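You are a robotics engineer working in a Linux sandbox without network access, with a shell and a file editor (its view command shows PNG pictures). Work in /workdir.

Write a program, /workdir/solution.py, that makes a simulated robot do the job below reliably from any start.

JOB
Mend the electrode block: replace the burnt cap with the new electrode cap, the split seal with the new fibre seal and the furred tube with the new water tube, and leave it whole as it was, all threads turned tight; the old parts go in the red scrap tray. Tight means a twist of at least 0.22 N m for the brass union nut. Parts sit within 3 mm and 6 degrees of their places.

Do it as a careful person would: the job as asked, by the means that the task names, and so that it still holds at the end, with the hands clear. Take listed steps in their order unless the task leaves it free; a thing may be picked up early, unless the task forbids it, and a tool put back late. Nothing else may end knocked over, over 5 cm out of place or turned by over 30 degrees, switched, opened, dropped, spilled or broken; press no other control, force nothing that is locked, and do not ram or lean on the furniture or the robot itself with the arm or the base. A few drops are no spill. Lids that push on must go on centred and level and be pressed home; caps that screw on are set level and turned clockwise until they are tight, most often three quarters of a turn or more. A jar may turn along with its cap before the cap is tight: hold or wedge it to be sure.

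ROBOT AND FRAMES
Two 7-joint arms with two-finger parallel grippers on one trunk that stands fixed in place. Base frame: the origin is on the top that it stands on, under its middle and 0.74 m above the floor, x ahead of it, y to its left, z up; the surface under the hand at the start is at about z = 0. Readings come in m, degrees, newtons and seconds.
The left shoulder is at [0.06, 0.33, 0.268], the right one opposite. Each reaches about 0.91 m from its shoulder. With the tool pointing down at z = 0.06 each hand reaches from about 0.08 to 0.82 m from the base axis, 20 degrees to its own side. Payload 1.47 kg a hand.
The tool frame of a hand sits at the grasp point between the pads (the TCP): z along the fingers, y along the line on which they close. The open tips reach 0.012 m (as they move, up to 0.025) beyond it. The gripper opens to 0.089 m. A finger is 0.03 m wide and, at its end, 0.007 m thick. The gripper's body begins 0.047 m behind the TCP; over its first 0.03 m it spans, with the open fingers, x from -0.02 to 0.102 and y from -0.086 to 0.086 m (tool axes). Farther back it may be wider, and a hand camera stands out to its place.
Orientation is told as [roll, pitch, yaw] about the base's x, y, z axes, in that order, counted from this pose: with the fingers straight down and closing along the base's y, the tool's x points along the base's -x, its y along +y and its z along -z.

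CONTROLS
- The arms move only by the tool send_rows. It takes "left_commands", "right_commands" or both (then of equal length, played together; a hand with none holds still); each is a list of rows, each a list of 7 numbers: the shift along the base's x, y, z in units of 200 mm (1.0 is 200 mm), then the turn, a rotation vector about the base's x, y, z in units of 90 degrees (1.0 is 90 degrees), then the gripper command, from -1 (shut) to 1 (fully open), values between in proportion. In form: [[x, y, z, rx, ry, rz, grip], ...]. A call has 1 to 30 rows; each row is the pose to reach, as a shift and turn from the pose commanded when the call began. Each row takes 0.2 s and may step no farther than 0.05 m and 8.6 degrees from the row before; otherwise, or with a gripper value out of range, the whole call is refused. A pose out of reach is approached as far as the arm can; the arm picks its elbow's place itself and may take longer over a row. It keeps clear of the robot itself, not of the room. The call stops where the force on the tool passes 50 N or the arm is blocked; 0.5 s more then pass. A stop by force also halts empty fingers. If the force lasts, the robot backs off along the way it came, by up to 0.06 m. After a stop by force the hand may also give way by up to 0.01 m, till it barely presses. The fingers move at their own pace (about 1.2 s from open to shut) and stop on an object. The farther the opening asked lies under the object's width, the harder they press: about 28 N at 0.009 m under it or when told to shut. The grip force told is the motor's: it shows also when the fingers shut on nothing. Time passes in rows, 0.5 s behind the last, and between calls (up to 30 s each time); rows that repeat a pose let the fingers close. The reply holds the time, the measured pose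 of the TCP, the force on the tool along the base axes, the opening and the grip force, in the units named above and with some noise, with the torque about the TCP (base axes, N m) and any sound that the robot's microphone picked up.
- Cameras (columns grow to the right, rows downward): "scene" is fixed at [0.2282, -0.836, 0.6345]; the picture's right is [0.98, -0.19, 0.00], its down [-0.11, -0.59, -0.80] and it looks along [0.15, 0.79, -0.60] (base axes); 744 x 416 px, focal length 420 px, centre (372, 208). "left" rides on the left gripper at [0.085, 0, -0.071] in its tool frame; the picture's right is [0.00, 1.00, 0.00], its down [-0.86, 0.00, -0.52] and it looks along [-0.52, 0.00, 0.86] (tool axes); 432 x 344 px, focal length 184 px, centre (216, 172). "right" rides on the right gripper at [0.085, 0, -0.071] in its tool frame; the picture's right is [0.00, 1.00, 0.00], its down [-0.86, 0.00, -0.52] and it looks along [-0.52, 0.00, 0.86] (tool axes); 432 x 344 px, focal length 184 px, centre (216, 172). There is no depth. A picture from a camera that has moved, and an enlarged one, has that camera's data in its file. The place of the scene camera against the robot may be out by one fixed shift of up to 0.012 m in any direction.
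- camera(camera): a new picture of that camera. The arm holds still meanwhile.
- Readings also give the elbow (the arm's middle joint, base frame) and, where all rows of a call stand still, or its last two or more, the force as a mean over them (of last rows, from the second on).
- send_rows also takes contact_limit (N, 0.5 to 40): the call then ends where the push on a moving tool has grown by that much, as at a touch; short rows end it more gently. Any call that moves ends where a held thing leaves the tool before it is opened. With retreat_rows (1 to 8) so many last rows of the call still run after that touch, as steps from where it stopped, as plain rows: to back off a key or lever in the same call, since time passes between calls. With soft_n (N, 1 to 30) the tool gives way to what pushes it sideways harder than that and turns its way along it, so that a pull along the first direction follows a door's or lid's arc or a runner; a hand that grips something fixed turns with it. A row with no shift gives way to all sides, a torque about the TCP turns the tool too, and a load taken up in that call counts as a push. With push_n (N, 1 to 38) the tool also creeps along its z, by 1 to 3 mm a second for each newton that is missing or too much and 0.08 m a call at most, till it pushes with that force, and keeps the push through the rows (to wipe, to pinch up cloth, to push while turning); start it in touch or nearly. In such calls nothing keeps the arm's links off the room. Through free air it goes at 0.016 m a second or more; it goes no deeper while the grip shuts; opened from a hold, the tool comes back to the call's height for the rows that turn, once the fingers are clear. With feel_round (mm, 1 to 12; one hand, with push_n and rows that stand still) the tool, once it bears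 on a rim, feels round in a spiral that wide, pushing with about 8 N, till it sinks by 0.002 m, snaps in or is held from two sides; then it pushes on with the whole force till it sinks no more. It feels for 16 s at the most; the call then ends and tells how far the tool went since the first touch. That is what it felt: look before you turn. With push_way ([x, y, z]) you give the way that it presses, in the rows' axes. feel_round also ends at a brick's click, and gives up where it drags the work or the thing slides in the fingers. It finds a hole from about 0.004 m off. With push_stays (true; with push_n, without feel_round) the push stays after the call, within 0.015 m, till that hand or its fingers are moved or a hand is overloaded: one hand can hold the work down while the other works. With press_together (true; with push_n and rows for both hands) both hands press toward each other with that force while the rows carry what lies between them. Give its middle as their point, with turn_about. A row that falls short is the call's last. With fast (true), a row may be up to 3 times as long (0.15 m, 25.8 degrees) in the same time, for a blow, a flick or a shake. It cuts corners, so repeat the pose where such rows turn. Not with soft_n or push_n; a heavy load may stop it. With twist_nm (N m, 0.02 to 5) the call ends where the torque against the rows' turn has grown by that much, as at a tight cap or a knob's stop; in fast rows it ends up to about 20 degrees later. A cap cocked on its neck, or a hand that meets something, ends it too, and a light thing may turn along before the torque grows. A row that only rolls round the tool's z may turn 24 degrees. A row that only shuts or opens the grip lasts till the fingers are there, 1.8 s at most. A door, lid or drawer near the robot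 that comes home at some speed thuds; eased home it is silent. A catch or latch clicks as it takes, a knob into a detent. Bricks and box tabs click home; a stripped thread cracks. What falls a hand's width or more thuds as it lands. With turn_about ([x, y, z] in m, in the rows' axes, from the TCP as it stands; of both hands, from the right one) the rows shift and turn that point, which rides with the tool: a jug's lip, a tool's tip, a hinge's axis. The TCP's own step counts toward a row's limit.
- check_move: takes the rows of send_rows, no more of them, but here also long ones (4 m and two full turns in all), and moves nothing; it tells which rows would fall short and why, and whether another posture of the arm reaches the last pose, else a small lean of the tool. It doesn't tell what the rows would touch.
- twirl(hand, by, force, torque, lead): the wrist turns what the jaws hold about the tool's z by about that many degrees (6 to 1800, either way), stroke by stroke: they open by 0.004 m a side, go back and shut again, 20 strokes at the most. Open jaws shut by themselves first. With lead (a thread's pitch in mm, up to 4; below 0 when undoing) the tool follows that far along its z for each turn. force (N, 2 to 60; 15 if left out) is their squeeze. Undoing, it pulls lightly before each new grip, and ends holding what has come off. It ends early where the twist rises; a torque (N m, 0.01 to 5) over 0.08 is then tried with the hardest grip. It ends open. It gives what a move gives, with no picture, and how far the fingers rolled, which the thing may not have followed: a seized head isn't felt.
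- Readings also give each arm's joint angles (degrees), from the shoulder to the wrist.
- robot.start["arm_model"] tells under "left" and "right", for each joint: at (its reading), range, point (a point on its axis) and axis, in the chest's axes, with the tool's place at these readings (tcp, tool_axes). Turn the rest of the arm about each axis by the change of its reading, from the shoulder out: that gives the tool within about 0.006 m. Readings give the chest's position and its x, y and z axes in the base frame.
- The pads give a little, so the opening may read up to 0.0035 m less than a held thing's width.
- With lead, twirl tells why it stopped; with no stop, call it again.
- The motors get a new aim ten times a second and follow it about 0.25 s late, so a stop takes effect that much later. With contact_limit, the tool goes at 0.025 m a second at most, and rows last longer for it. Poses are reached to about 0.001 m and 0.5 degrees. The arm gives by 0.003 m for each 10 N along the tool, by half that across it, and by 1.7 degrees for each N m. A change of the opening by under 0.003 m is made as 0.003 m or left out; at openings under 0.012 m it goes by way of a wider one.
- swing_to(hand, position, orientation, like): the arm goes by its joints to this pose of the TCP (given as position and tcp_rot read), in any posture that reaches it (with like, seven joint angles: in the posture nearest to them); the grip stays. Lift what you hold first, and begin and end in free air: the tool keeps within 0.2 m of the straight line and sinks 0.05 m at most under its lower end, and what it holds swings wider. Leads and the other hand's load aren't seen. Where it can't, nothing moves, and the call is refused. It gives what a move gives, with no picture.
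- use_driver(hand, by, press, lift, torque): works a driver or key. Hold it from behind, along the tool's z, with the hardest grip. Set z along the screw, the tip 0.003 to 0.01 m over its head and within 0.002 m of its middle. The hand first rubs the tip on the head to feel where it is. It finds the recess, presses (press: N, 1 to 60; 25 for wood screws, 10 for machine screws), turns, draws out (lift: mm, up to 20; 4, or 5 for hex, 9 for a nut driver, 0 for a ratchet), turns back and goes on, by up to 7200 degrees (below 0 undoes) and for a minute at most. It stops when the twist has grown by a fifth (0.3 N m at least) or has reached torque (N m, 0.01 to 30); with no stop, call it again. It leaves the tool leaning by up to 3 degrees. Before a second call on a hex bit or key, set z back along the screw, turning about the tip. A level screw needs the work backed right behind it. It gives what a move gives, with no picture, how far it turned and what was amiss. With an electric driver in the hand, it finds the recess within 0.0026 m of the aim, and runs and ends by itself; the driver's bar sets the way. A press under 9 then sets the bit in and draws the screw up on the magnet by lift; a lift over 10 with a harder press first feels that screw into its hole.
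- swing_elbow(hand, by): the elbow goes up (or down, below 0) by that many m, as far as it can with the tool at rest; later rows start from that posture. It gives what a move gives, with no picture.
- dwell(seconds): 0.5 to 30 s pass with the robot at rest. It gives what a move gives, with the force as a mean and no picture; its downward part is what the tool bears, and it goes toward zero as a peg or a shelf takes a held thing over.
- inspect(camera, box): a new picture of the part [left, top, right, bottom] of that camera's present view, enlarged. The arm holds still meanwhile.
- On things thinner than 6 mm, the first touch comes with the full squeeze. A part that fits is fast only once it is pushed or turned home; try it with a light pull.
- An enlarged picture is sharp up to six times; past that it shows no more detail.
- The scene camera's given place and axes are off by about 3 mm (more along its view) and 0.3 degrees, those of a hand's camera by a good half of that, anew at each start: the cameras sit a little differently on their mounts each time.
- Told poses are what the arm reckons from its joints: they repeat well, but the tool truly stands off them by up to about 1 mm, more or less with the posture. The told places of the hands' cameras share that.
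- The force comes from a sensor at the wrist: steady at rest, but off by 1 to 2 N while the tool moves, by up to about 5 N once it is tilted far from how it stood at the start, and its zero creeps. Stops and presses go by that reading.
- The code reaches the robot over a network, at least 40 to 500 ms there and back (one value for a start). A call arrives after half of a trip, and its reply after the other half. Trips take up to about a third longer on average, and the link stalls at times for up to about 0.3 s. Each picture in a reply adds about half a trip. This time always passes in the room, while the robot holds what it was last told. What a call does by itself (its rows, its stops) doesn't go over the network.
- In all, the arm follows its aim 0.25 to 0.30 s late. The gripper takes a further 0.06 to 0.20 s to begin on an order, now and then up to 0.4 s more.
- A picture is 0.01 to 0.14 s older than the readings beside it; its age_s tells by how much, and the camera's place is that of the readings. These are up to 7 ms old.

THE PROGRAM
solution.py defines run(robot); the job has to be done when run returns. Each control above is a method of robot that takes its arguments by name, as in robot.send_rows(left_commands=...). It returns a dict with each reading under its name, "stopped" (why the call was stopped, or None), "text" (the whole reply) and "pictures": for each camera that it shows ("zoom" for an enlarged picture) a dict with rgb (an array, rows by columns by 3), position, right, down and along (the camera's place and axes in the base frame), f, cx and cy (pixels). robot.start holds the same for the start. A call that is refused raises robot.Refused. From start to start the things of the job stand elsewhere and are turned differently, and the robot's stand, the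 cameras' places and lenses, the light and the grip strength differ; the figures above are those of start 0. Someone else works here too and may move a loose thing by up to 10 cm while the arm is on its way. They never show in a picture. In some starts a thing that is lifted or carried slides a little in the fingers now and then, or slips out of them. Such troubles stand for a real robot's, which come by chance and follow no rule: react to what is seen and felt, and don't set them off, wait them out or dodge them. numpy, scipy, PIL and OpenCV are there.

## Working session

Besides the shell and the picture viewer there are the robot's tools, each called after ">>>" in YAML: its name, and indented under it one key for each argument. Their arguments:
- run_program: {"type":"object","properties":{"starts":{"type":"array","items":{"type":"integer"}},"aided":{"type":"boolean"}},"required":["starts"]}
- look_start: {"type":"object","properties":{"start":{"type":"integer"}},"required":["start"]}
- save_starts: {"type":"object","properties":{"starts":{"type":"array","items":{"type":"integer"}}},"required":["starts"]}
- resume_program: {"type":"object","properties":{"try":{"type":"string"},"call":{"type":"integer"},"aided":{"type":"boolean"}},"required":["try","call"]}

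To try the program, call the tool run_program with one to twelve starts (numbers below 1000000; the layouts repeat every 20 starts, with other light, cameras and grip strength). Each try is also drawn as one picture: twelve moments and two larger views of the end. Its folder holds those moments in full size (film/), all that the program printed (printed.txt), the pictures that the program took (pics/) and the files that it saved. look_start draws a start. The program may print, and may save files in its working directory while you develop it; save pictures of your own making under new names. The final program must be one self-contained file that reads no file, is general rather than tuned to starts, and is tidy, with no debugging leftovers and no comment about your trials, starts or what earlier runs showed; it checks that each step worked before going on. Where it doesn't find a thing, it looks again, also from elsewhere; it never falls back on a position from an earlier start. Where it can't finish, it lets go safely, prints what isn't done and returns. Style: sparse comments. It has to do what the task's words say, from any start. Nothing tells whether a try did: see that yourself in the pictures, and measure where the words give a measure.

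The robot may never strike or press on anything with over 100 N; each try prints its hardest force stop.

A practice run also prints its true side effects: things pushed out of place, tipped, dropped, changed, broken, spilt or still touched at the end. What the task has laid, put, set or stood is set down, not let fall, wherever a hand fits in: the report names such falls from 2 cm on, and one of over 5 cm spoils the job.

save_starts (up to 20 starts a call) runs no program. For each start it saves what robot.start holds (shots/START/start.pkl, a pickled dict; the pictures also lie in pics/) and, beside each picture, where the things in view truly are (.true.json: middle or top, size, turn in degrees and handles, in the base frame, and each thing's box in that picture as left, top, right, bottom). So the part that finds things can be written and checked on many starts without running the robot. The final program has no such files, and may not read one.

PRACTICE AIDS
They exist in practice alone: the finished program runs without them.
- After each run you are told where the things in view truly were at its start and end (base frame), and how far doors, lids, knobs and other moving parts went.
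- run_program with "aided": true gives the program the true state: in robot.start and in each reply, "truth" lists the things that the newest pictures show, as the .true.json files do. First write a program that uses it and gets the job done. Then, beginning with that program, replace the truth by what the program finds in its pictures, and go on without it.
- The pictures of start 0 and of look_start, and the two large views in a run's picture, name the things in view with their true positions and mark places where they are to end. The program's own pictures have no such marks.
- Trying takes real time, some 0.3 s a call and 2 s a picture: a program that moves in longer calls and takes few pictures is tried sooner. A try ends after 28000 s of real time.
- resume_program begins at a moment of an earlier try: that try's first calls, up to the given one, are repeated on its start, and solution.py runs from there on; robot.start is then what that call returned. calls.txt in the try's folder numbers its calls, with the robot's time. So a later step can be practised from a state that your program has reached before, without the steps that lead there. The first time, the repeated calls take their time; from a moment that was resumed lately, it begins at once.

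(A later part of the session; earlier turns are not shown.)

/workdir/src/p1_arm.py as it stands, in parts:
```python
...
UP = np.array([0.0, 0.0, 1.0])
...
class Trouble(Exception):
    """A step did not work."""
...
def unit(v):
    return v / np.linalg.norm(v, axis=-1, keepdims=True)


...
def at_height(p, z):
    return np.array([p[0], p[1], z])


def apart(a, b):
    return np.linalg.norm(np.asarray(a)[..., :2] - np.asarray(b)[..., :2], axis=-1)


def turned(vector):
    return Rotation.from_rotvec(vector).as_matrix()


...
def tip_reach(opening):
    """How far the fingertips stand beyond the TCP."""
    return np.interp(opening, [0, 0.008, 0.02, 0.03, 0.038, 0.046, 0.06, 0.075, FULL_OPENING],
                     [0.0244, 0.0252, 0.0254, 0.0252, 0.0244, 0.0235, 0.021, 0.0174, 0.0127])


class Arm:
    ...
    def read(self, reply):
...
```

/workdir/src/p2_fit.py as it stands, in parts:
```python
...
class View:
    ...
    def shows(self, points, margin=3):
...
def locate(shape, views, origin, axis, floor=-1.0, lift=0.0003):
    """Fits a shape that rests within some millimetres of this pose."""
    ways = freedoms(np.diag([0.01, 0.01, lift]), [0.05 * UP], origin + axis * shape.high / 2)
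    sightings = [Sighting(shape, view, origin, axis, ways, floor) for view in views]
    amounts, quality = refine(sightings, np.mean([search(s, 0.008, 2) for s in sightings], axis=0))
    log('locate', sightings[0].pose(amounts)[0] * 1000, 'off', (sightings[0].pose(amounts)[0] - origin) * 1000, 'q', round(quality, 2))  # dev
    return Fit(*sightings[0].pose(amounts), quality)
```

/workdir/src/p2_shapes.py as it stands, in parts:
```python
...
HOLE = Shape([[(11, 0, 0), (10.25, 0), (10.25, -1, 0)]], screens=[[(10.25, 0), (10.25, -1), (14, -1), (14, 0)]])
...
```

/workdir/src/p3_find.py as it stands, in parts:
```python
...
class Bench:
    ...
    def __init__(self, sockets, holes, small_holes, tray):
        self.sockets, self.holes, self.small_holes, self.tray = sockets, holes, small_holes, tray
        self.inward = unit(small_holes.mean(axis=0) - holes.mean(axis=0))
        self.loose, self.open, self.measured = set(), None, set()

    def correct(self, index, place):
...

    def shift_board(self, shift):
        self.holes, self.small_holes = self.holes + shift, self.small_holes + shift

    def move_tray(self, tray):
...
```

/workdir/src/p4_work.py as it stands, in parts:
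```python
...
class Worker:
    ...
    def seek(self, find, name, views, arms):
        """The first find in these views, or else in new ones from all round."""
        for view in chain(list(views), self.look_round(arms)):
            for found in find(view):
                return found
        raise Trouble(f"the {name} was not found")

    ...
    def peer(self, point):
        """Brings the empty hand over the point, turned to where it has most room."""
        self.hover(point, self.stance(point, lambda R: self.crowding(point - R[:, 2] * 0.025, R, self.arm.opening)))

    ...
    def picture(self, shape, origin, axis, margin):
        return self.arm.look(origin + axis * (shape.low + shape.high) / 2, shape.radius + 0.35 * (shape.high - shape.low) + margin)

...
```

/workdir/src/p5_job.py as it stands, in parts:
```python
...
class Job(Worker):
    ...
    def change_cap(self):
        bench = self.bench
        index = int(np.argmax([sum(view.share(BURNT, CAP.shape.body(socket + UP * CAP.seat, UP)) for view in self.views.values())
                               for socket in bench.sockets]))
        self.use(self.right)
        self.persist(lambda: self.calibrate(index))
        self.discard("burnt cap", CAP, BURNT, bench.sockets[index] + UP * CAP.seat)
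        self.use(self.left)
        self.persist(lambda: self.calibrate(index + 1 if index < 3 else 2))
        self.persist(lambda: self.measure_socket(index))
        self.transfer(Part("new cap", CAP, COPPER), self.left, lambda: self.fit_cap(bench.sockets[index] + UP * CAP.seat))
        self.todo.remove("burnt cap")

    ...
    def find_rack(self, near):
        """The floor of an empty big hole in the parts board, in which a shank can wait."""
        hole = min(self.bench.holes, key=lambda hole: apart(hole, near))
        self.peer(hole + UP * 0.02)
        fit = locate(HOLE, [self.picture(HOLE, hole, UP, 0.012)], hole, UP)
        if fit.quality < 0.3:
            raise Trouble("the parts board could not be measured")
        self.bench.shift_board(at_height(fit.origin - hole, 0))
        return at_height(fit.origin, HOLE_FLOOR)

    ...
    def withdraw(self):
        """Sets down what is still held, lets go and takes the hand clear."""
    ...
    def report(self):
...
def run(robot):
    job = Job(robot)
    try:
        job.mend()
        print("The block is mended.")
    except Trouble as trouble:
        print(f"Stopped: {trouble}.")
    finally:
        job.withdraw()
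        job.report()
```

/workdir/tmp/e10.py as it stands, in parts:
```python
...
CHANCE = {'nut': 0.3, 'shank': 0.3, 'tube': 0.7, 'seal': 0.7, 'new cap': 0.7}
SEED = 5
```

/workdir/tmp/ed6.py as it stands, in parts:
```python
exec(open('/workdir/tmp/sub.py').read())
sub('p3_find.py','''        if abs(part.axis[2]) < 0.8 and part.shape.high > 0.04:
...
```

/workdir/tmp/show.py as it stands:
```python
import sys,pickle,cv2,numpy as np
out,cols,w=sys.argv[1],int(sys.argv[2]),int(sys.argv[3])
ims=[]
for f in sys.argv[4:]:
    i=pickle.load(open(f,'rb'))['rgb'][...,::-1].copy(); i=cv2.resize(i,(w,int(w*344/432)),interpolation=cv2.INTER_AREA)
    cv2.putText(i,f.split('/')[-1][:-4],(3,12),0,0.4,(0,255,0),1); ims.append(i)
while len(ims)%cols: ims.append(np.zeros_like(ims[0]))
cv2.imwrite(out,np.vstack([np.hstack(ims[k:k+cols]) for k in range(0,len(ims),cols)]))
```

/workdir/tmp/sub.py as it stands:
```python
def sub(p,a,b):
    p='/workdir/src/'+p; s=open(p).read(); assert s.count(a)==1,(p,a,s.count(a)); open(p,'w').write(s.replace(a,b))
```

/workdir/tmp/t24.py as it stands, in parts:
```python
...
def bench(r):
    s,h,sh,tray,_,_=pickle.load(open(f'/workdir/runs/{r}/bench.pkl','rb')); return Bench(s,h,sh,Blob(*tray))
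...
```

```bash
cd /workdir; for n in 70 71 72 73 74 75 76 77 78 79; do echo $n $(grep twists runs/071_start$n/log.txt | sed 's/.*twists//' | cut -c1-130); done; cat tmp/ends.py; python3 tmp/ends.py runs/071_start7?
```

```text
70 [0. 0. 0. 0.17 0.24 0.33 0.33 0.41] [0. 0. 0. 0.03 0.02 0.02 0.02 0.02 0.02] [0. 0. 0. 0.22 0.32 0.33 0.37]
71 [0. 0. 0. 0.29 0.38 0.36] [0. 0. 0. 0.1 0.24 0.26 0.42 0.44]
72 [0. 0. 0. 0.19 0.14 0.25 0.31 0.3 0.34 0.27 0.22 0.29 0.18 0.3 0.34 0.38 0.37] [0. 0. 0. 0.22 0.19 0.37 0.35 0.39]
73 [0. 0. 0. 0.04 0.04 0.03 0.03 0.03 0.03] [0. 0. 0. 0.02 0.03 0.03 0.02 0.03 0.03] [ 0. 0. 0. -0.01 0.03 0.04 0.01 -0. 0.01] [0. 0. 0. 0.05 0.08 0.1 0.15 0.2 0.24 0.28 0.31 0.39 0.43] [0. 0. 0. 0.05 0.07 0.09 0.1 0.15 0.19 0.24 0.27 0.33 0.41 0.47]
74 [ 0. 0. 0. 0.03 0.04 0.04 0.03 -0.01 -0.02] [ 0. 0. 0. -0.01 0.06 0.03 0.13 0.11 0.2 0.23 0.27 0.34 0.37 0.39] [0. 0. 0. 0.06 0.08 0.08 0.18 0.2 0.21 0.22 0.2 0.14 0.15 0.25 0.3 0.45 0.45]
75 [0. 0. 0. 0.29 0.37 0.35 0.33] [0. 0. 0. 0.02 0.03 0.01 0.02 0.02 0.02] [0. 0. 0. 0.26 0.27 0.27 0.25 0.23 0.24 0.25 0.21 0.19 0.24 0.25 0.37 0.33 0.35]
76 [0. 0. 0. 0.03 0.02 0.03 0.03 0.03 0.04] [0. 0. 0. 0.2 0.29 0.31 0.34 0.3 0.29 0.26 0.23 0.19 0.14 0.12 0.28 0.39 0.39] [0. 0. 0. 0.36 0.37 0.47]
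77 [0. 0. 0. 0.03 0.03 0.03 0.03 0.02 0.02] [0. 0. 0. 0.4 0.43 0.37] [0. 0. 0. 0.24 0.35 0.38 0.37]
78 [0. 0. 0. 0.07 0.06 0.05 0.15 0.13 0.27 0.34 0.37 0.27 0.27 0.3 0.24 0.24 0.18 0.13 0.13 0.25 0.38 0.43] [0. 0. 0. 0.03 0.04 0.09 0.06 0.17 0.16 0.21 0.19 0.15 0.09 0.1 0.24 0.27 0.33 0.45]
79 [0. 0. 0. 0.05 0.02 0.19 0.17 0.21 0.29 0.37 0.37] [0. 0. 0. 0.02 0.04 0.01 0.03 0.11 0.11 0.13 0.23 0.29 0.25 0.39 0.46]
import sys,glob,cv2,numpy as np
ims=[]
for d in sys.argv[1:]:
    f=sorted(glob.glob(d+'/film/*.png'))[-1]; im=cv2.imread(f); h=cv2.cvtColor(im,cv2.COLOR_BGR2HSV)
    m=(((h[...,0]<4)|(h[...,0]>176))&(h[...,1]>150)&(h[...,2]>70)).astype(np.uint8)
    n,l,st,c=cv2.connectedComponentsWithStats(cv2.morphologyEx(m,cv2.MORPH_OPEN,np.ones((3,3))))
    k=1+np.argmax(st[1:,4]) if n>1 else 0; x,y=c[k].astype(int); r=im.shape[1]//13
    im=np.pad(im,((r,r),(r,r),(0,0)))[y:y+2*r,x:x+2*r]; im=cv2.resize(im,(210,210),interpolation=cv2.INTER_CUBIC)
    cv2.putText(im,d.split('start')[1],(3,14),0,0.5,(0,255,0),1); ims.append(im)
while len(ims)%7: ims.append(ims[0]*0)
cv2.imwrite('tmp/a.png',np.vstack([np.hstack(ims[k:k+7]) for k in range(0,len(ims),7)]))
```

View /workdir/tmp/a.png

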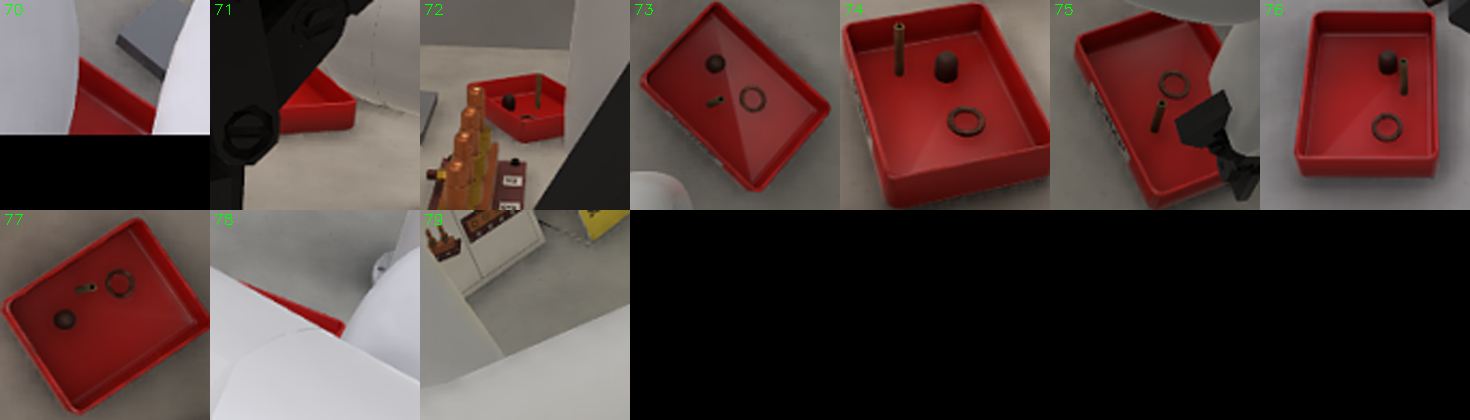

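```bash
cd /workdir && python3 tmp/show.py tmp/a.png 3 500 $(for n in 70 71 72 75 78 79; do ls runs/071_start$n/*_scrap.pkl | tail -1; done); grep -n "p2[0-9]\]\|p1[89]\]" runs/071_start72/log.txt | grep -v hyp | cut -c1-200 | head -24
```

```text
10:[90s c51 p18] locate [349.27 105.41  -0.29] off [-0.78 -0.25 -0.29] q 0.54
19:[96s c56 p20] recognise new cap [119.01 205.79  10.  ] (array([117.89, 207.94,  -2.16]), array([-0.01,  0.01,  1.  ]), np.float64(0.8447997884092661))
20:[104s c59 p21] locate [111.23 207.97  -2.16] off [-6.66  0.02  0.  ] q 0.12
21:[104s c59 p21]    colour new cap 0.0
22:[111s c63 p21] grip new cap 0.0 22.6 [0. 0. 1.] [110.65 -19.89   0.  ]
31:[119s c68 p23] recognise new cap [117.89 207.94  10.  ] (array([143.66, 252.13,  -1.83]), array([-0.01, -0.03,  1.  ]), np.float64(0.82629934869908))
32:[127s c71 p24] locate [140.05 252.29  -1.7 ] off [-3.62  0.16  0.13] q 0.58
33:[127s c71 p24]    colour new cap 1.0
34:[133s c74 p24] grip new cap 0.0196 28.0 [0. 0. 1.] [146.13 -24.26  -0.  ]
35:[140s c77 p25] regard new cap was [ 3.49  0.   33.51] [-23.49  -0.  ] seen [ 5.18  1.18 30.77] [-24.92  -0.15] q [0.66 0.59 0.21 0.34 0.87 0.45]
36:[140s c77 p25] NOTE slid new cap [ 1.69  1.18 -2.74] [-24.92  -0.15] 0.87
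37:[145s c82 p25] insert new cap None [ 0.36 -0.27  7.9 ]
38:[147s c83 p25] insert new cap {'force': 8, 'soft_n': 1} [0.27 0.5  0.88]
39:[156s c87 p25] send_rows ['heard: snap']
40:[156s c87 p25] press [-0.7  2.2 23.5] [ 0.03  0.79 -0.31]
41:[160s c91 p26] locate [349.62 105.61 105.79] off [0.34 0.19 0.08] q 0.72
42:[160s c91 p26]    colour new cap 1.0
43:[162s c93 p27] locate [480.02 269.47  18.14] off [-4.65  2.17  0.14] q 1.0
44:[168s c97 p29] locate [349.09  35.48   0.32] off [-0.06 -0.18  0.32] q 0.61
```

View /workdir/tmp/a.png

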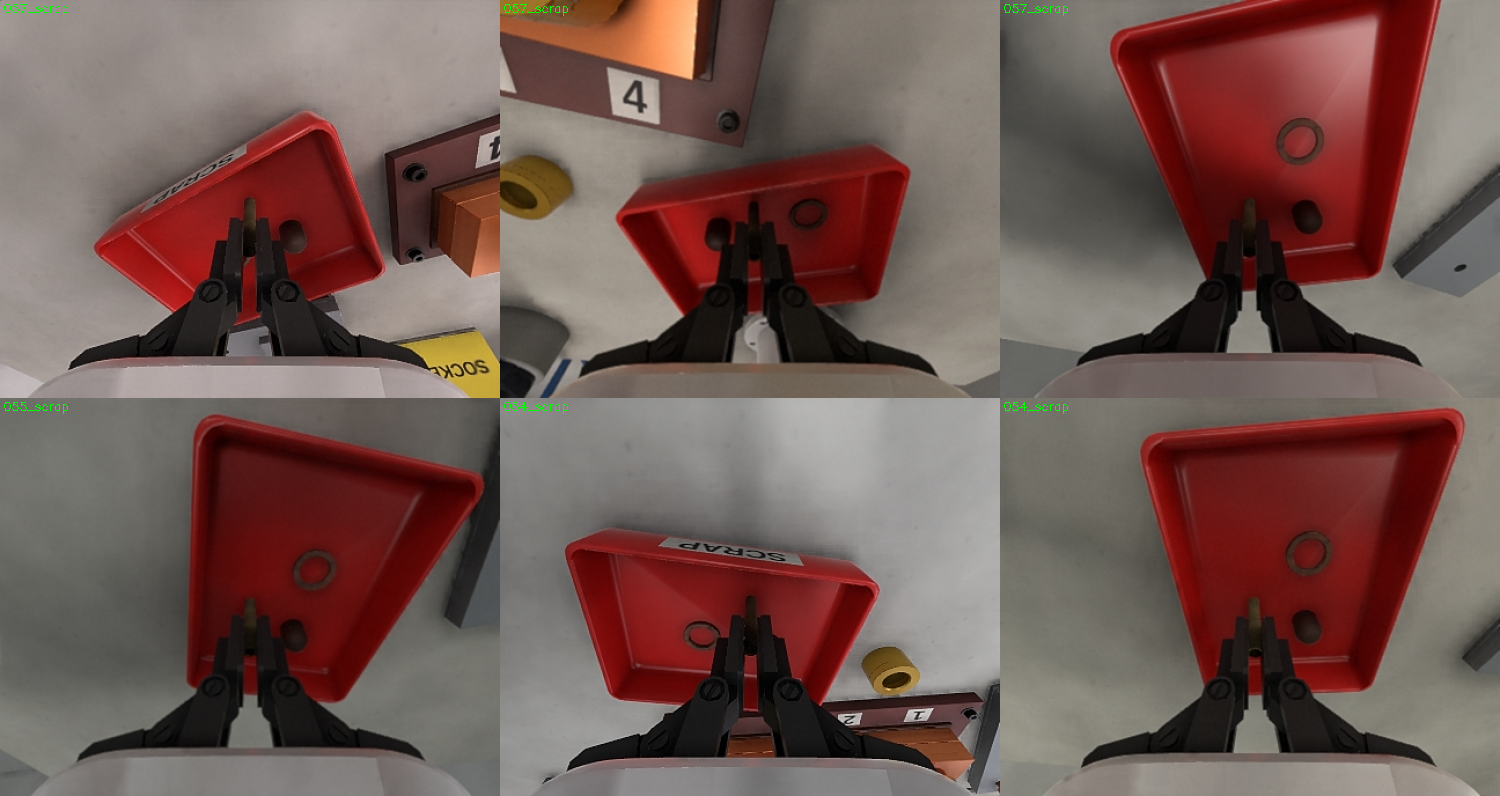

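```bash
cd /workdir && cat src/p2_fit.py src/p2_shapes.py; cat build.sh
```

```text
BLURS = 0.0005, 0.0003, 0.00018, 0.00012


class Shape:
    """A turned part, or a stack of them, given by counter-clockwise outlines of (radius, height) corners in mm.

    A corner with a third entry draws no edge of its own. Screens only hide what is behind them.
    """
    CELL = 0.0001

    def __init__(self, outlines, screens=()):
        self.rings = np.array([c for o in outlines for c in o if len(c) == 2 and c[0] > 0]) / 1000
        solids = [np.array([c[:2] for c in o], float) for o in (*outlines, *screens)]
        walls = []
        for outline in solids[:len(outlines)]:
            for a, b in zip(outline, outline[1:]):
                count = round(np.linalg.norm(b - a) / 0.8) or 1
                if b[1] > a[1]:
                    walls += [[*(a + (b - a) * (k + 0.5) / count) / 1000, *unit(b - a)[::-1] * [1, -1]] for k in range(count)]
        self.walls = np.reshape(walls, (-1, 4))
        self.corners = np.vstack(solids) / 1000
        self.low, (self.radius, self.high) = self.corners[:, 1].min(), self.corners.max(axis=0)
        solid = np.zeros((int((self.high - self.low) / self.CELL) + 9, int(self.radius / self.CELL) + 5), np.uint8)
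        for s in solids:
            cv2.fillPoly(solid, [np.round((s / 1000 - [0, self.low]) / self.CELL + [0, 4]).astype(np.int32)], 1)
        self.solid = cv2.erode(solid, np.ones((5, 5), np.uint8)).astype(bool)
        cloud = np.random.default_rng(0).uniform([-self.radius, -self.radius, self.low], [self.radius, self.radius, self.high], (1500, 3))
        self.cloud = cloud[self.inside(cloud)]

    def body(self, origin, axis):
        """Points all through the part."""
        return origin + self.cloud @ aligning(UP, axis + [1e-6, 0, 0]).T

    def depth(self, axis):
        """How far the part reaches below its middle."""
        return axis[2] * self.high / 2 + np.max(self.corners @ [np.hypot(*axis[:2]), -axis[2]])

    def inside(self, local):
        column = np.hypot(local[..., 0], local[..., 1]) / self.CELL
        row = (local[..., 2] - self.low) / self.CELL + 4
        return self.solid[np.clip(np.round(row).astype(int), 0, len(self.solid) - 1),
                          np.clip(np.round(column).astype(int), 0, self.solid.shape[1] - 1)]

    def contour(self, origin, axis, eye):
        """The edge points that can be seen from the eye, each with the normal of its plane of sight."""
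        across = eye - origin - (eye - origin) @ axis * axis + 1e-9 * np.cross(axis, [0.6, 0.8, 0.0])
        frame = np.array([unit(across), np.cross(axis, unit(across)), axis])
        eye = frame @ (eye - origin)
        points, normals = [], []
        for r, h in self.rings:
            a = np.linspace(0, 2 * np.pi, max(24, int(2 * np.pi * r / 0.0008)), endpoint=False)
            ring = np.c_[r * np.cos(a), r * np.sin(a), np.full_like(a, h)]
            points.append(ring)
            normals.append(unit(np.cross(np.c_[-np.sin(a), np.cos(a), 0 * a], eye - ring)))
        r, h, outward, upward = self.walls.T
        cosine = (r - upward / outward * (eye[2] - h)) / eye[0]
        r, h, outward, upward, cosine = (v[np.abs(cosine) < 1] for v in (r, h, outward, upward, cosine))
        for side in (-1, 1):
            out = np.c_[cosine, side * np.sqrt(1 - cosine ** 2), 0 * r]
            points.append(out * r[:, None] + np.outer(h, UP))
            normals.append(out * outward[:, None] + np.outer(upward, UP))
        points, normals = np.vstack(points), np.vstack(normals)
        ray = points[:, None] + unit(eye - points)[:, None] * np.geomspace(0.0003, 0.09, 70)[:, None]
        seen = ~self.inside(ray).any(axis=1)
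        return origin + points[seen] @ frame, normals[seen] @ frame


class View:
    """A picture with its camera; that of a hand also knows where the fingers are."""

    def __init__(self, picture, arm=None, white=None):
        self.rgb = picture["rgb"]
        self.eye = np.array(picture["position"], float)
        self.axes = Rotation.from_matrix(np.array([picture[k] for k in ("right", "down", "along")])).as_matrix()
        self.f, self.centre = picture["f"], np.array([picture["cx"], picture["cy"]]) - 0.5
        self.hand, self.earlier = arm and (arm.p, arm.R, arm.width), None
        if arm:
            self.eye = self.eye + arm.R @ arm.mount[:3]
            self.axes = self.axes @ turned(arm.R @ arm.mount[3:]).T
        self.smooth = cv2.GaussianBlur(self.rgb.astype(np.float32), (0, 0), 0.7)
        self.white = self.table_colour() if white is None else white
        self.hsv = cv2.cvtColor(self.smooth / self.white, cv2.COLOR_RGB2HSV)
        self.tones = self.smooth @ np.array([[0.33, 1.0, 0.45], [0.33, -1.0, 0.45], [0.33, 0.0, -0.9]], np.float32)

    def table_colour(self):
        upper = self.smooth[:len(self.smooth) * 3 // 5].reshape(-1, 3)
        grey = (np.ptp(upper, axis=1) < 0.3 * upper.max(axis=1)) & (upper.max(axis=1) > 50)
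        return np.median(upper[grey], axis=0)

    def project(self, points):
        local = (points - self.eye) @ self.axes.T
        return self.centre + self.f * local[..., :2] / np.maximum(local[..., 2:], 1e-4)

    def ground(self, pixels, z):
        """Where the rays through these pixels meet the level plane at z."""
        rays = ((pixels - self.centre) / self.f) @ self.axes[:2] + self.axes[2]
        return self.eye + rays * ((z - self.eye[2]) / np.minimum(rays[..., 2:], -1e-3))

    def shows(self, points, margin=3):
        pixels = self.project(points)
        shown = np.all((pixels > margin) & (pixels < np.array(self.rgb.shape[1::-1]) - 1 - margin), axis=-1)
        if self.hand:
            p, R, width = self.hand
            local, eye = (points - p) @ R, (self.eye - p) @ R
            for x in (0.015, 0.008, 0.0, -0.015):
                share = (x - eye[0]) / np.minimum(local[..., 0] - eye[0], -1e-6)
                y, z = (eye[k] + share * (local[..., k] - eye[k]) for k in (1, 2))
                back = tip_reach(width) - z
                shown &= ~((share < 1.05) & (back > 0) & (np.abs(y) > width / 2 - 0.0004)
                           & (np.abs(y) < width / 2 + 0.009 + 0.75 * back))
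            shown &= (local[..., 2] - eye[2]) > 0.3 * (eye[0] - local[..., 0])
        return shown

    def sample(self, image, pixels):
        pixels = pixels.astype(np.float32)
        return cv2.remap(image, pixels[..., 0], pixels[..., 1], cv2.INTER_LINEAR, borderMode=cv2.BORDER_REPLICATE)

    def share(self, colour, points):
        """How many of the points that can be seen have this colour; glare counts for any bright one."""
        columns, rows = np.round(self.project(points[self.shows(points)])).astype(int).T
        hsv = self.hsv[rows, columns]
        glare = (self.smooth[rows, columns].max(axis=1) > 230) & (hsv[:, 1] > 0.2) & (colour.value[1] > 1)
        return np.sum(colour(hsv) | glare) / max(len(hsv), 1)

    def changed(self):
        """Where the picture differs from the earlier one from the same place."""
        near = np.ones((3, 3))
        old = self.earlier.smooth * np.median(self.smooth / (self.earlier.smooth + 0.1), axis=(0, 1))
        beyond = np.maximum(self.smooth - cv2.dilate(old, near), cv2.erode(old, near) - self.smooth)
        return beyond.max(axis=2) > 4 + 0.06 * old.mean(axis=2)

    def blobs(self, mask, z):
        """The patches of a mask that lie wholly in the picture, laid onto the level plane at z."""
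        found = []
        for outline in cv2.findContours(mask.astype(np.uint8), cv2.RETR_EXTERNAL, cv2.CHAIN_APPROX_NONE)[0]:
            outline = outline[:, 0]
            if outline.min() < 1 or np.any(outline.max(axis=0) > np.array(mask.shape[::-1]) - 2):
                continue
            ground = self.ground(outline, z)
            middle, (a, b), angle = cv2.minAreaRect(ground[:, :2].astype(np.float32))
            pixel = (ground[0] - self.eye) @ self.axes[2] / self.f
            if apart(middle, self.eye) < 1.6 * (self.eye[2] - z):
                found.append(Blob(at_height(middle, z), max(a, b) + pixel, min(a, b) + pixel, angle + 90 * (a < b)))
        return found

    def edges(self, points, normals, offsets):
        """How strong an edge lies at each offset along each point's normal, from 0 to 1."""
        along = unit(np.cross(normals, points - self.eye))
        lines = points[:, None] + normals[:, None] * offsets[:, None]
        pixel = np.linalg.norm(points.mean(axis=0) - self.eye) / self.f
        profile = np.mean([self.sample(self.tones, self.project(lines + along[:, None] * s * pixel))
                           for s in (-2.4, -1.2, 0, 1.2, 2.4)], axis=0)
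        pitch = (offsets[1] - offsets[0]) / pixel
        slope = ndimage.gaussian_filter1d(profile, max(0.8 / pitch, 0.6), axis=1, order=1, mode="nearest") / pitch
        light = ndimage.uniform_filter1d(profile[..., 0], 31, axis=1, mode="nearest")
        return np.linalg.norm(slope, axis=2) / (light + 14)


def freedoms(shifts=(), turns=(), pivot=(0, 0, 0)):
    """Ways in which a thing may be off, each as large as is likely: rows of a shift and a turn about the origin."""
    return np.array([np.r_[s, 0, 0, 0] for s in shifts] + [np.r_[np.cross(pivot, t), t] for t in turns])


class Sighting:
    """A shape as it is expected in a view; what lies under the floor is hidden."""
    STEP = 0.00008

    def __init__(self, shape, view, origin, axis, ways, floor=-1.0):
        self.shape, self.view, self.origin, self.axis, self.ways, self.floor = shape, view, origin, axis, ways, floor

    def pose(self, amounts):
        shift, turn = np.split(amounts @ self.ways, 2)
        return self.origin + shift + np.cross(turn, self.origin), turned(turn) @ self.axis

    def measure(self, amounts, reach):
        """Edge strengths across the expected contour, and how the contour moves with the amounts."""
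        points, normals = self.shape.contour(*self.pose(amounts), self.view.eye)
        shown = self.view.shows(points) & (points[:, 2] > self.floor)
        points, normals = points[shown], normals[shown]
        if len(points) < 20:
            raise Trouble("a part is out of view")
        offsets = np.arange(-reach, reach + 1e-6, self.STEP)
        return self.view.edges(points, normals, offsets), offsets, np.c_[normals, np.cross(points, normals)] @ self.ways.T

    def likeness(self, amounts, colour):
        """For each row of amounts, how well the shape meets the edges and the colour in the view."""
        view, (shift, turn) = self.view, np.split((amounts @ self.ways)[:, None], 2, axis=2)
        points, normals = self.shape.contour(self.origin, self.axis, view.eye)
        shown, body = points[:, 2] > self.floor, self.shape.body(self.origin, self.axis)
        points, normals, every = points[shown], normals[shown], shown.sum() // 90 + 1

        def seen(image, points):
            return view.sample(image, view.project(points + shift + np.cross(turn, points)))
        a, b = (seen(view.tones, points[::every] + normals[::every] * side) for side in (-0.0012, 0.0012))
        contrast = np.linalg.norm(a - b, axis=2) / ((a + b)[..., 0] / 2 + 14)
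        tint = colour(seen(view.hsv, body[body[:, 2] > self.floor][:40]))
        return np.mean(contrast / (contrast + 0.12), axis=1) + 0.4 * tint.mean(axis=1)


def search(sighting, span, count):
    """The amounts, within the span and for the first so many ways, at which most edges are met."""
    amounts = np.zeros(len(sighting.ways))
    strength, offsets, moves = sighting.measure(amounts, span * np.sqrt(count) + 0.001)
    sizes = np.abs(moves[:, :count]).max(axis=0)
    strength = strength / (strength + 0.05)
    steps = np.arange(-span, span + 1e-6, max(0.0003, span / (40 if count < 3 else 12)))
    strength = ndimage.gaussian_filter1d(ndimage.maximum_filter1d(strength, 3, axis=1), 2, axis=1)
    grid = np.stack(np.meshgrid(*[steps] * count), axis=-1).reshape(-1, count) / sizes
    index = np.round((grid @ moves[:, :count].T - offsets[0]) / Sighting.STEP).astype(int)
    scores = strength[np.arange(len(moves)), np.clip(index, 0, len(offsets) - 1)].mean(axis=1)
    amounts[:count] = grid[np.argmax(scores)]
    return amounts


def refine(sightings, amounts, blurs=BLURS):
    """Pulls the contours onto the nearest edges; also gives the share of the contour that lies on edges."""
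    for blur in blurs:
        strength, offsets, moves = zip(*(s.measure(amounts, 0.0016) for s in sightings))
        strength, offsets, moves = np.vstack(strength), offsets[0], np.vstack(moves)
        before, here, after = strength[:, :-2], strength[:, 1:-1], strength[:, 2:]
        peaks = (here > before) & (here >= after)
        places = offsets[1:-1] + Sighting.STEP * peaks * (before - after) / np.minimum(2 * (before + after - 2 * here), -1e-9)
        worth = peaks * here ** 2 / (here ** 2 + 0.035 ** 2)
        change = np.zeros_like(amounts)
        for _ in range(12):
            weights = worth * np.exp(-0.5 * ((places - (moves @ change)[:, None]) / blur) ** 2)
            weights /= weights.sum(axis=1, keepdims=True) + 0.3
            trust = weights.sum(axis=1)
            noise = (4 * blur) ** 2
            change = np.linalg.solve((moves.T * trust) @ moves / noise + np.eye(len(amounts)),
                                     moves.T @ (weights * places).sum(axis=1) / noise - amounts)
        amounts = amounts + change
    return amounts, float(np.mean(trust > 0.4))


def locate(shape, views, origin, axis, floor=-1.0, lift=0.0003):
    """Fits a shape that rests within some millimetres of this pose."""
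    ways = freedoms(np.diag([0.01, 0.01, lift]), [0.05 * UP], origin + axis * shape.high / 2)
    sightings = [Sighting(shape, view, origin, axis, ways, floor) for view in views]
    amounts, quality = refine(sightings, np.mean([search(s, 0.008, 2) for s in sightings], axis=0))
    log('locate', sightings[0].pose(amounts)[0] * 1000, 'off', (sightings[0].pose(amounts)[0] - origin) * 1000, 'q', round(quality, 2))  # dev
    return Fit(*sightings[0].pose(amounts), quality)


def raised(outline, height):
    return [(c[0], c[1] + height, *c[2:]) for c in outline]


DOME = [(2.7 + 7.05 * np.cos(a), 13 + 9 * np.sin(a), 0) for a in np.radians(np.arange(0, 91, 2))]
CAP_OUTLINE = [(7.3, 0.8), (8.4, 0), (10, 0), (10, 8.8, 0), (9.75, 9), *DOME, (0, 22), (0, 8.5), (7.2, 8.5)]
SHANK_OUTLINE = [(6, 0), (8.6, 0, 0), (9.4, 0.8), (9.4, 18, 0), (13.2, 18, 0), (14, 18.8), (14, 21.2), (13.2, 22),
                 (10, 22), (10, 57.2), (9.2, 58, 0), (0, 58), (0, 40), (6, 40, 0)]
NUT_OUTLINE = [(16.2, 0), (19, 0), (19, 16, 0), (18.6, 22), (11.8, 22), (10.8, 20.8), (10.8, 17), (16.2, 17, 0)]
SEAL_OUTLINE = [(11.2, 0), (14.2, 0), (15, 0.8), (15, 3.2), (14.2, 4), (11.2, 4), (10.3, 3.1), (10.3, 0.9)]
TUBE_OUTLINE = [(2.5, 0), (3.6, 0, 0), (4, 0.4), (4, 51.6, 0), (3.6, 52), (2.8, 52), (2.5, 51.7, 0)]

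# Grip is where the fingertips end over the underside, seat the underside's height in the block, and entry
# the height over the seat at which the part is still clear.
Kind = namedtuple("Kind", "shape width grip squeeze seat entry reversible", defaults=[False])
CAP = Kind(Shape([CAP_OUTLINE]), 0.02, 0.002, 0.0, 0.106, 0.012)
SHANK = Kind(Shape([SHANK_OUTLINE, raised(CAP_OUTLINE, 58)]), 0.02, 0.0346, 0.0, 0.048, 0.037)
NUT = Kind(Shape([NUT_OUTLINE]), 0.038, 0.01, 0.0, 0.054, 0.07)
SEAL = Kind(Shape([SEAL_OUTLINE]), 0.03, -0.001, 0.025, 0.062, 0.023, True)
TUBE = Kind(Shape([TUBE_OUTLINE]), 0.008, 0.038, 0.0, 0.03, 0.038, True)
THREAD_LENGTH, THREAD_PITCH = 0.0065, 0.002

HOLE = Shape([[(11, 0, 0), (10.25, 0), (10.25, -1, 0)]], screens=[[(10.25, 0), (10.25, -1), (14, -1), (14, 0)]])
ELECTRODE = Shape([raised(NUT_OUTLINE, 54), raised(SHANK_OUTLINE, 48), raised(CAP_OUTLINE, 106)],
                  screens=[[(0, 46), (15, 46), (15, 66), (0, 66)]])
#!/bin/sh
# build.sh [dev]: joins the parts into solution.py
cd /workdir
if [ "$1" = dev ]; then cat src/p1_arm.py src/p2_fit.py src/p2_shapes.py src/p3_find.py src/p4_work.py src/p5_job.py $2 src/dev_hook.py > solution.py
else cat src/p1_arm.py src/p2_fit.py src/p2_shapes.py src/p3_find.py src/p4_work.py src/p5_job.py | grep -v '# dev$' > solution.py; fi
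python -m pyflakes solution.py 2>/dev/null || python -m py_compile solution.py
```

```bash
cd /workdir && python3 - <<'E'
exec(open('/workdir/tmp/sub.py').read())
sub('p3_find.py','''        self.sockets, self.holes, self.small_holes, self.tray = sockets, holes, small_holes, tray
        self.inward = unit(small_holes.mean(axis=0) - holes.mean(axis=0))
        self.loose, self.open, self.measured = set(), None, set()
''','''        self.sockets, self.tray = sockets, tray
        self.move_board(holes, small_holes)
        self.loose, self.open, self.measured = set(), None, set()
''')
sub('p3_find.py','''    def shift_board(self, shift):
        self.holes, self.small_holes = self.holes + shift, self.small_holes + shift
''','''    def move_board(self, holes, small_holes):
        self.holes, self.small_holes = holes, small_holes
        self.inward = unit(small_holes.mean(axis=0) - holes.mean(axis=0))
''')
sub('p5_job.py','''        hole = min(self.bench.holes, key=lambda hole: apart(hole, near))
        self.peer(hole + UP * 0.02)
        fit = locate(HOLE, [self.picture(HOLE, hole, UP, 0.012)], hole, UP)
        if fit.quality < 0.3:
            raise Trouble("the parts board could not be measured")
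        self.bench.shift_board(at_height(fit.origin - hole, 0))
''','''        bench = self.bench
        hole = min(bench.holes, key=lambda hole: apart(hole, near))
        self.peer(hole + UP * 0.02)
        fit = locate(HOLE, [self.picture(HOLE, hole, UP, 0.012)], hole, UP)
        if fit.quality < 0.3:
            bench.move_board(*self.seek(find_board, "parts board", [], [self.arm]))
            raise Trouble("the parts board was not where it had been")
        shift = at_height(fit.origin - hole, 0)
        bench.move_board(bench.holes + shift, bench.small_holes + shift)
''')
sub('p5_job.py','''    except Trouble as trouble:
        print(f"Stopped: {trouble}.")
    finally:
        job.withdraw()
        job.report()''','''    except Exception as trouble:
        print(f"Stopped: {trouble}.")
        import traceback; traceback.print_exc()  # dev
    job.withdraw()
    job.report()''')
sub('p2_fit.py','''    """A picture with its camera; that of a hand also knows where the fingers are."""

    def __init__(self, picture, arm=None, white=None):
        self.rgb = picture["rgb"]
        self.eye = np.array(picture["position"], float)
        self.axes = Rotation.from_matrix(np.array([picture[k] for k in ("right", "down", "along")])).as_matrix()
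        self.f, self.centre = picture["f"], np.array([picture["cx"], picture["cy"]]) - 0.5
        self.hand, self.earlier = arm and (arm.p, arm.R, arm.width), None
        if arm:
            self.eye = self.eye + arm.R @ arm.mount[:3]
            self.axes = self.axes @ turned(arm.R @ arm.mount[3:]).T
''','''    """A picture from a hand, with the pose of its camera and of the fingers."""

    def __init__(self, picture, arm, white=None):
        self.rgb = picture["rgb"]
        axes = Rotation.from_matrix(np.array([picture[k] for k in ("right", "down", "along")])).as_matrix()
        self.eye, self.axes = picture["position"] + arm.R @ arm.mount[:3], axes @ turned(arm.R @ arm.mount[3:]).T
        self.f, self.centre = picture["f"], np.array([picture["cx"], picture["cy"]]) - 0.5
        self.hand, self.earlier = (arm.p, arm.R, arm.width), None
''')
sub('p2_fit.py','''        if self.hand:
            p, R, width = self.hand
            local, eye = (points - p) @ R, (self.eye - p) @ R
            for x in (0.015, 0.008, 0.0, -0.015):
                share = (x - eye[0]) / np.minimum(local[..., 0] - eye[0], -1e-6)
                y, z = (eye[k] + share * (local[..., k] - eye[k]) for k in (1, 2))
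                back = tip_reach(width) - z
                shown &= ~((share < 1.05) & (back > 0) & (np.abs(y) > width / 2 - 0.0004)
                           & (np.abs(y) < width / 2 + 0.009 + 0.75 * back))
            shown &= (local[..., 2] - eye[2]) > 0.3 * (eye[0] - local[..., 0])
        return shown
''','''        p, R, width = self.hand
        local, eye = (points - p) @ R, (self.eye - p) @ R
        for x in (0.015, 0.008, 0.0, -0.015):
            share = (x - eye[0]) / np.minimum(local[..., 0] - eye[0], -1e-6)
            y, z = (eye[k] + share * (local[..., k] - eye[k]) for k in (1, 2))
            back = tip_reach(width) - z
            shown &= ~((share < 1.05) & (back > 0) & (np.abs(y) > width / 2 - 0.0004)
                       & (np.abs(y) < width / 2 + 0.009 + 0.75 * back))
        return shown & (local[..., 2] - eye[2] > 0.3 * (eye[0] - local[..., 0]))
''')
sub('p2_fit.py','''    def shows(self, points, margin=3):
''','''    def shows(self, points, margin=3):
        """Which points lie in the picture and are not hidden by the hand."""
''')
E
grep -n "shows(" src/p*.py | grep -v "def " | cut -c1-140
cat > tmp/e13.py <<'E'

# the model of the parts board is put off, as if the board had been moved since the survey
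_change_cap = Job.change_cap
def change_cap(self):
    _change_cap(self); b = self.bench
    shift = np.array([0.03, 0.035, 0]); b.move_board(b.holes + shift, b.small_holes + shift)
Job.change_cap = change_cap
E
sed -i 's/^SEED = 5/SEED = 6/' tmp/e10.py; cat tmp/e10.py tmp/e13.py > tmp/x.py; ./build.sh dev tmp/x.py
```

```text
src/p2_fit.py:118:        columns, rows = np.round(self.project(points[self.shows(points)])).astype(int).T
src/p2_fit.py:176:        shown = self.view.shows(points) & (points[:, 2] > self.floor)
src/p3_find.py:60:        if np.sort(dark)[1] < 0.8 and view.shows(small).all():
src/p3_find.py:263:            if (0.3 * size < blob.length < 1.7 * size and view.shows(spot) and self.room(spot, self.obstacles()) > 0.002
```

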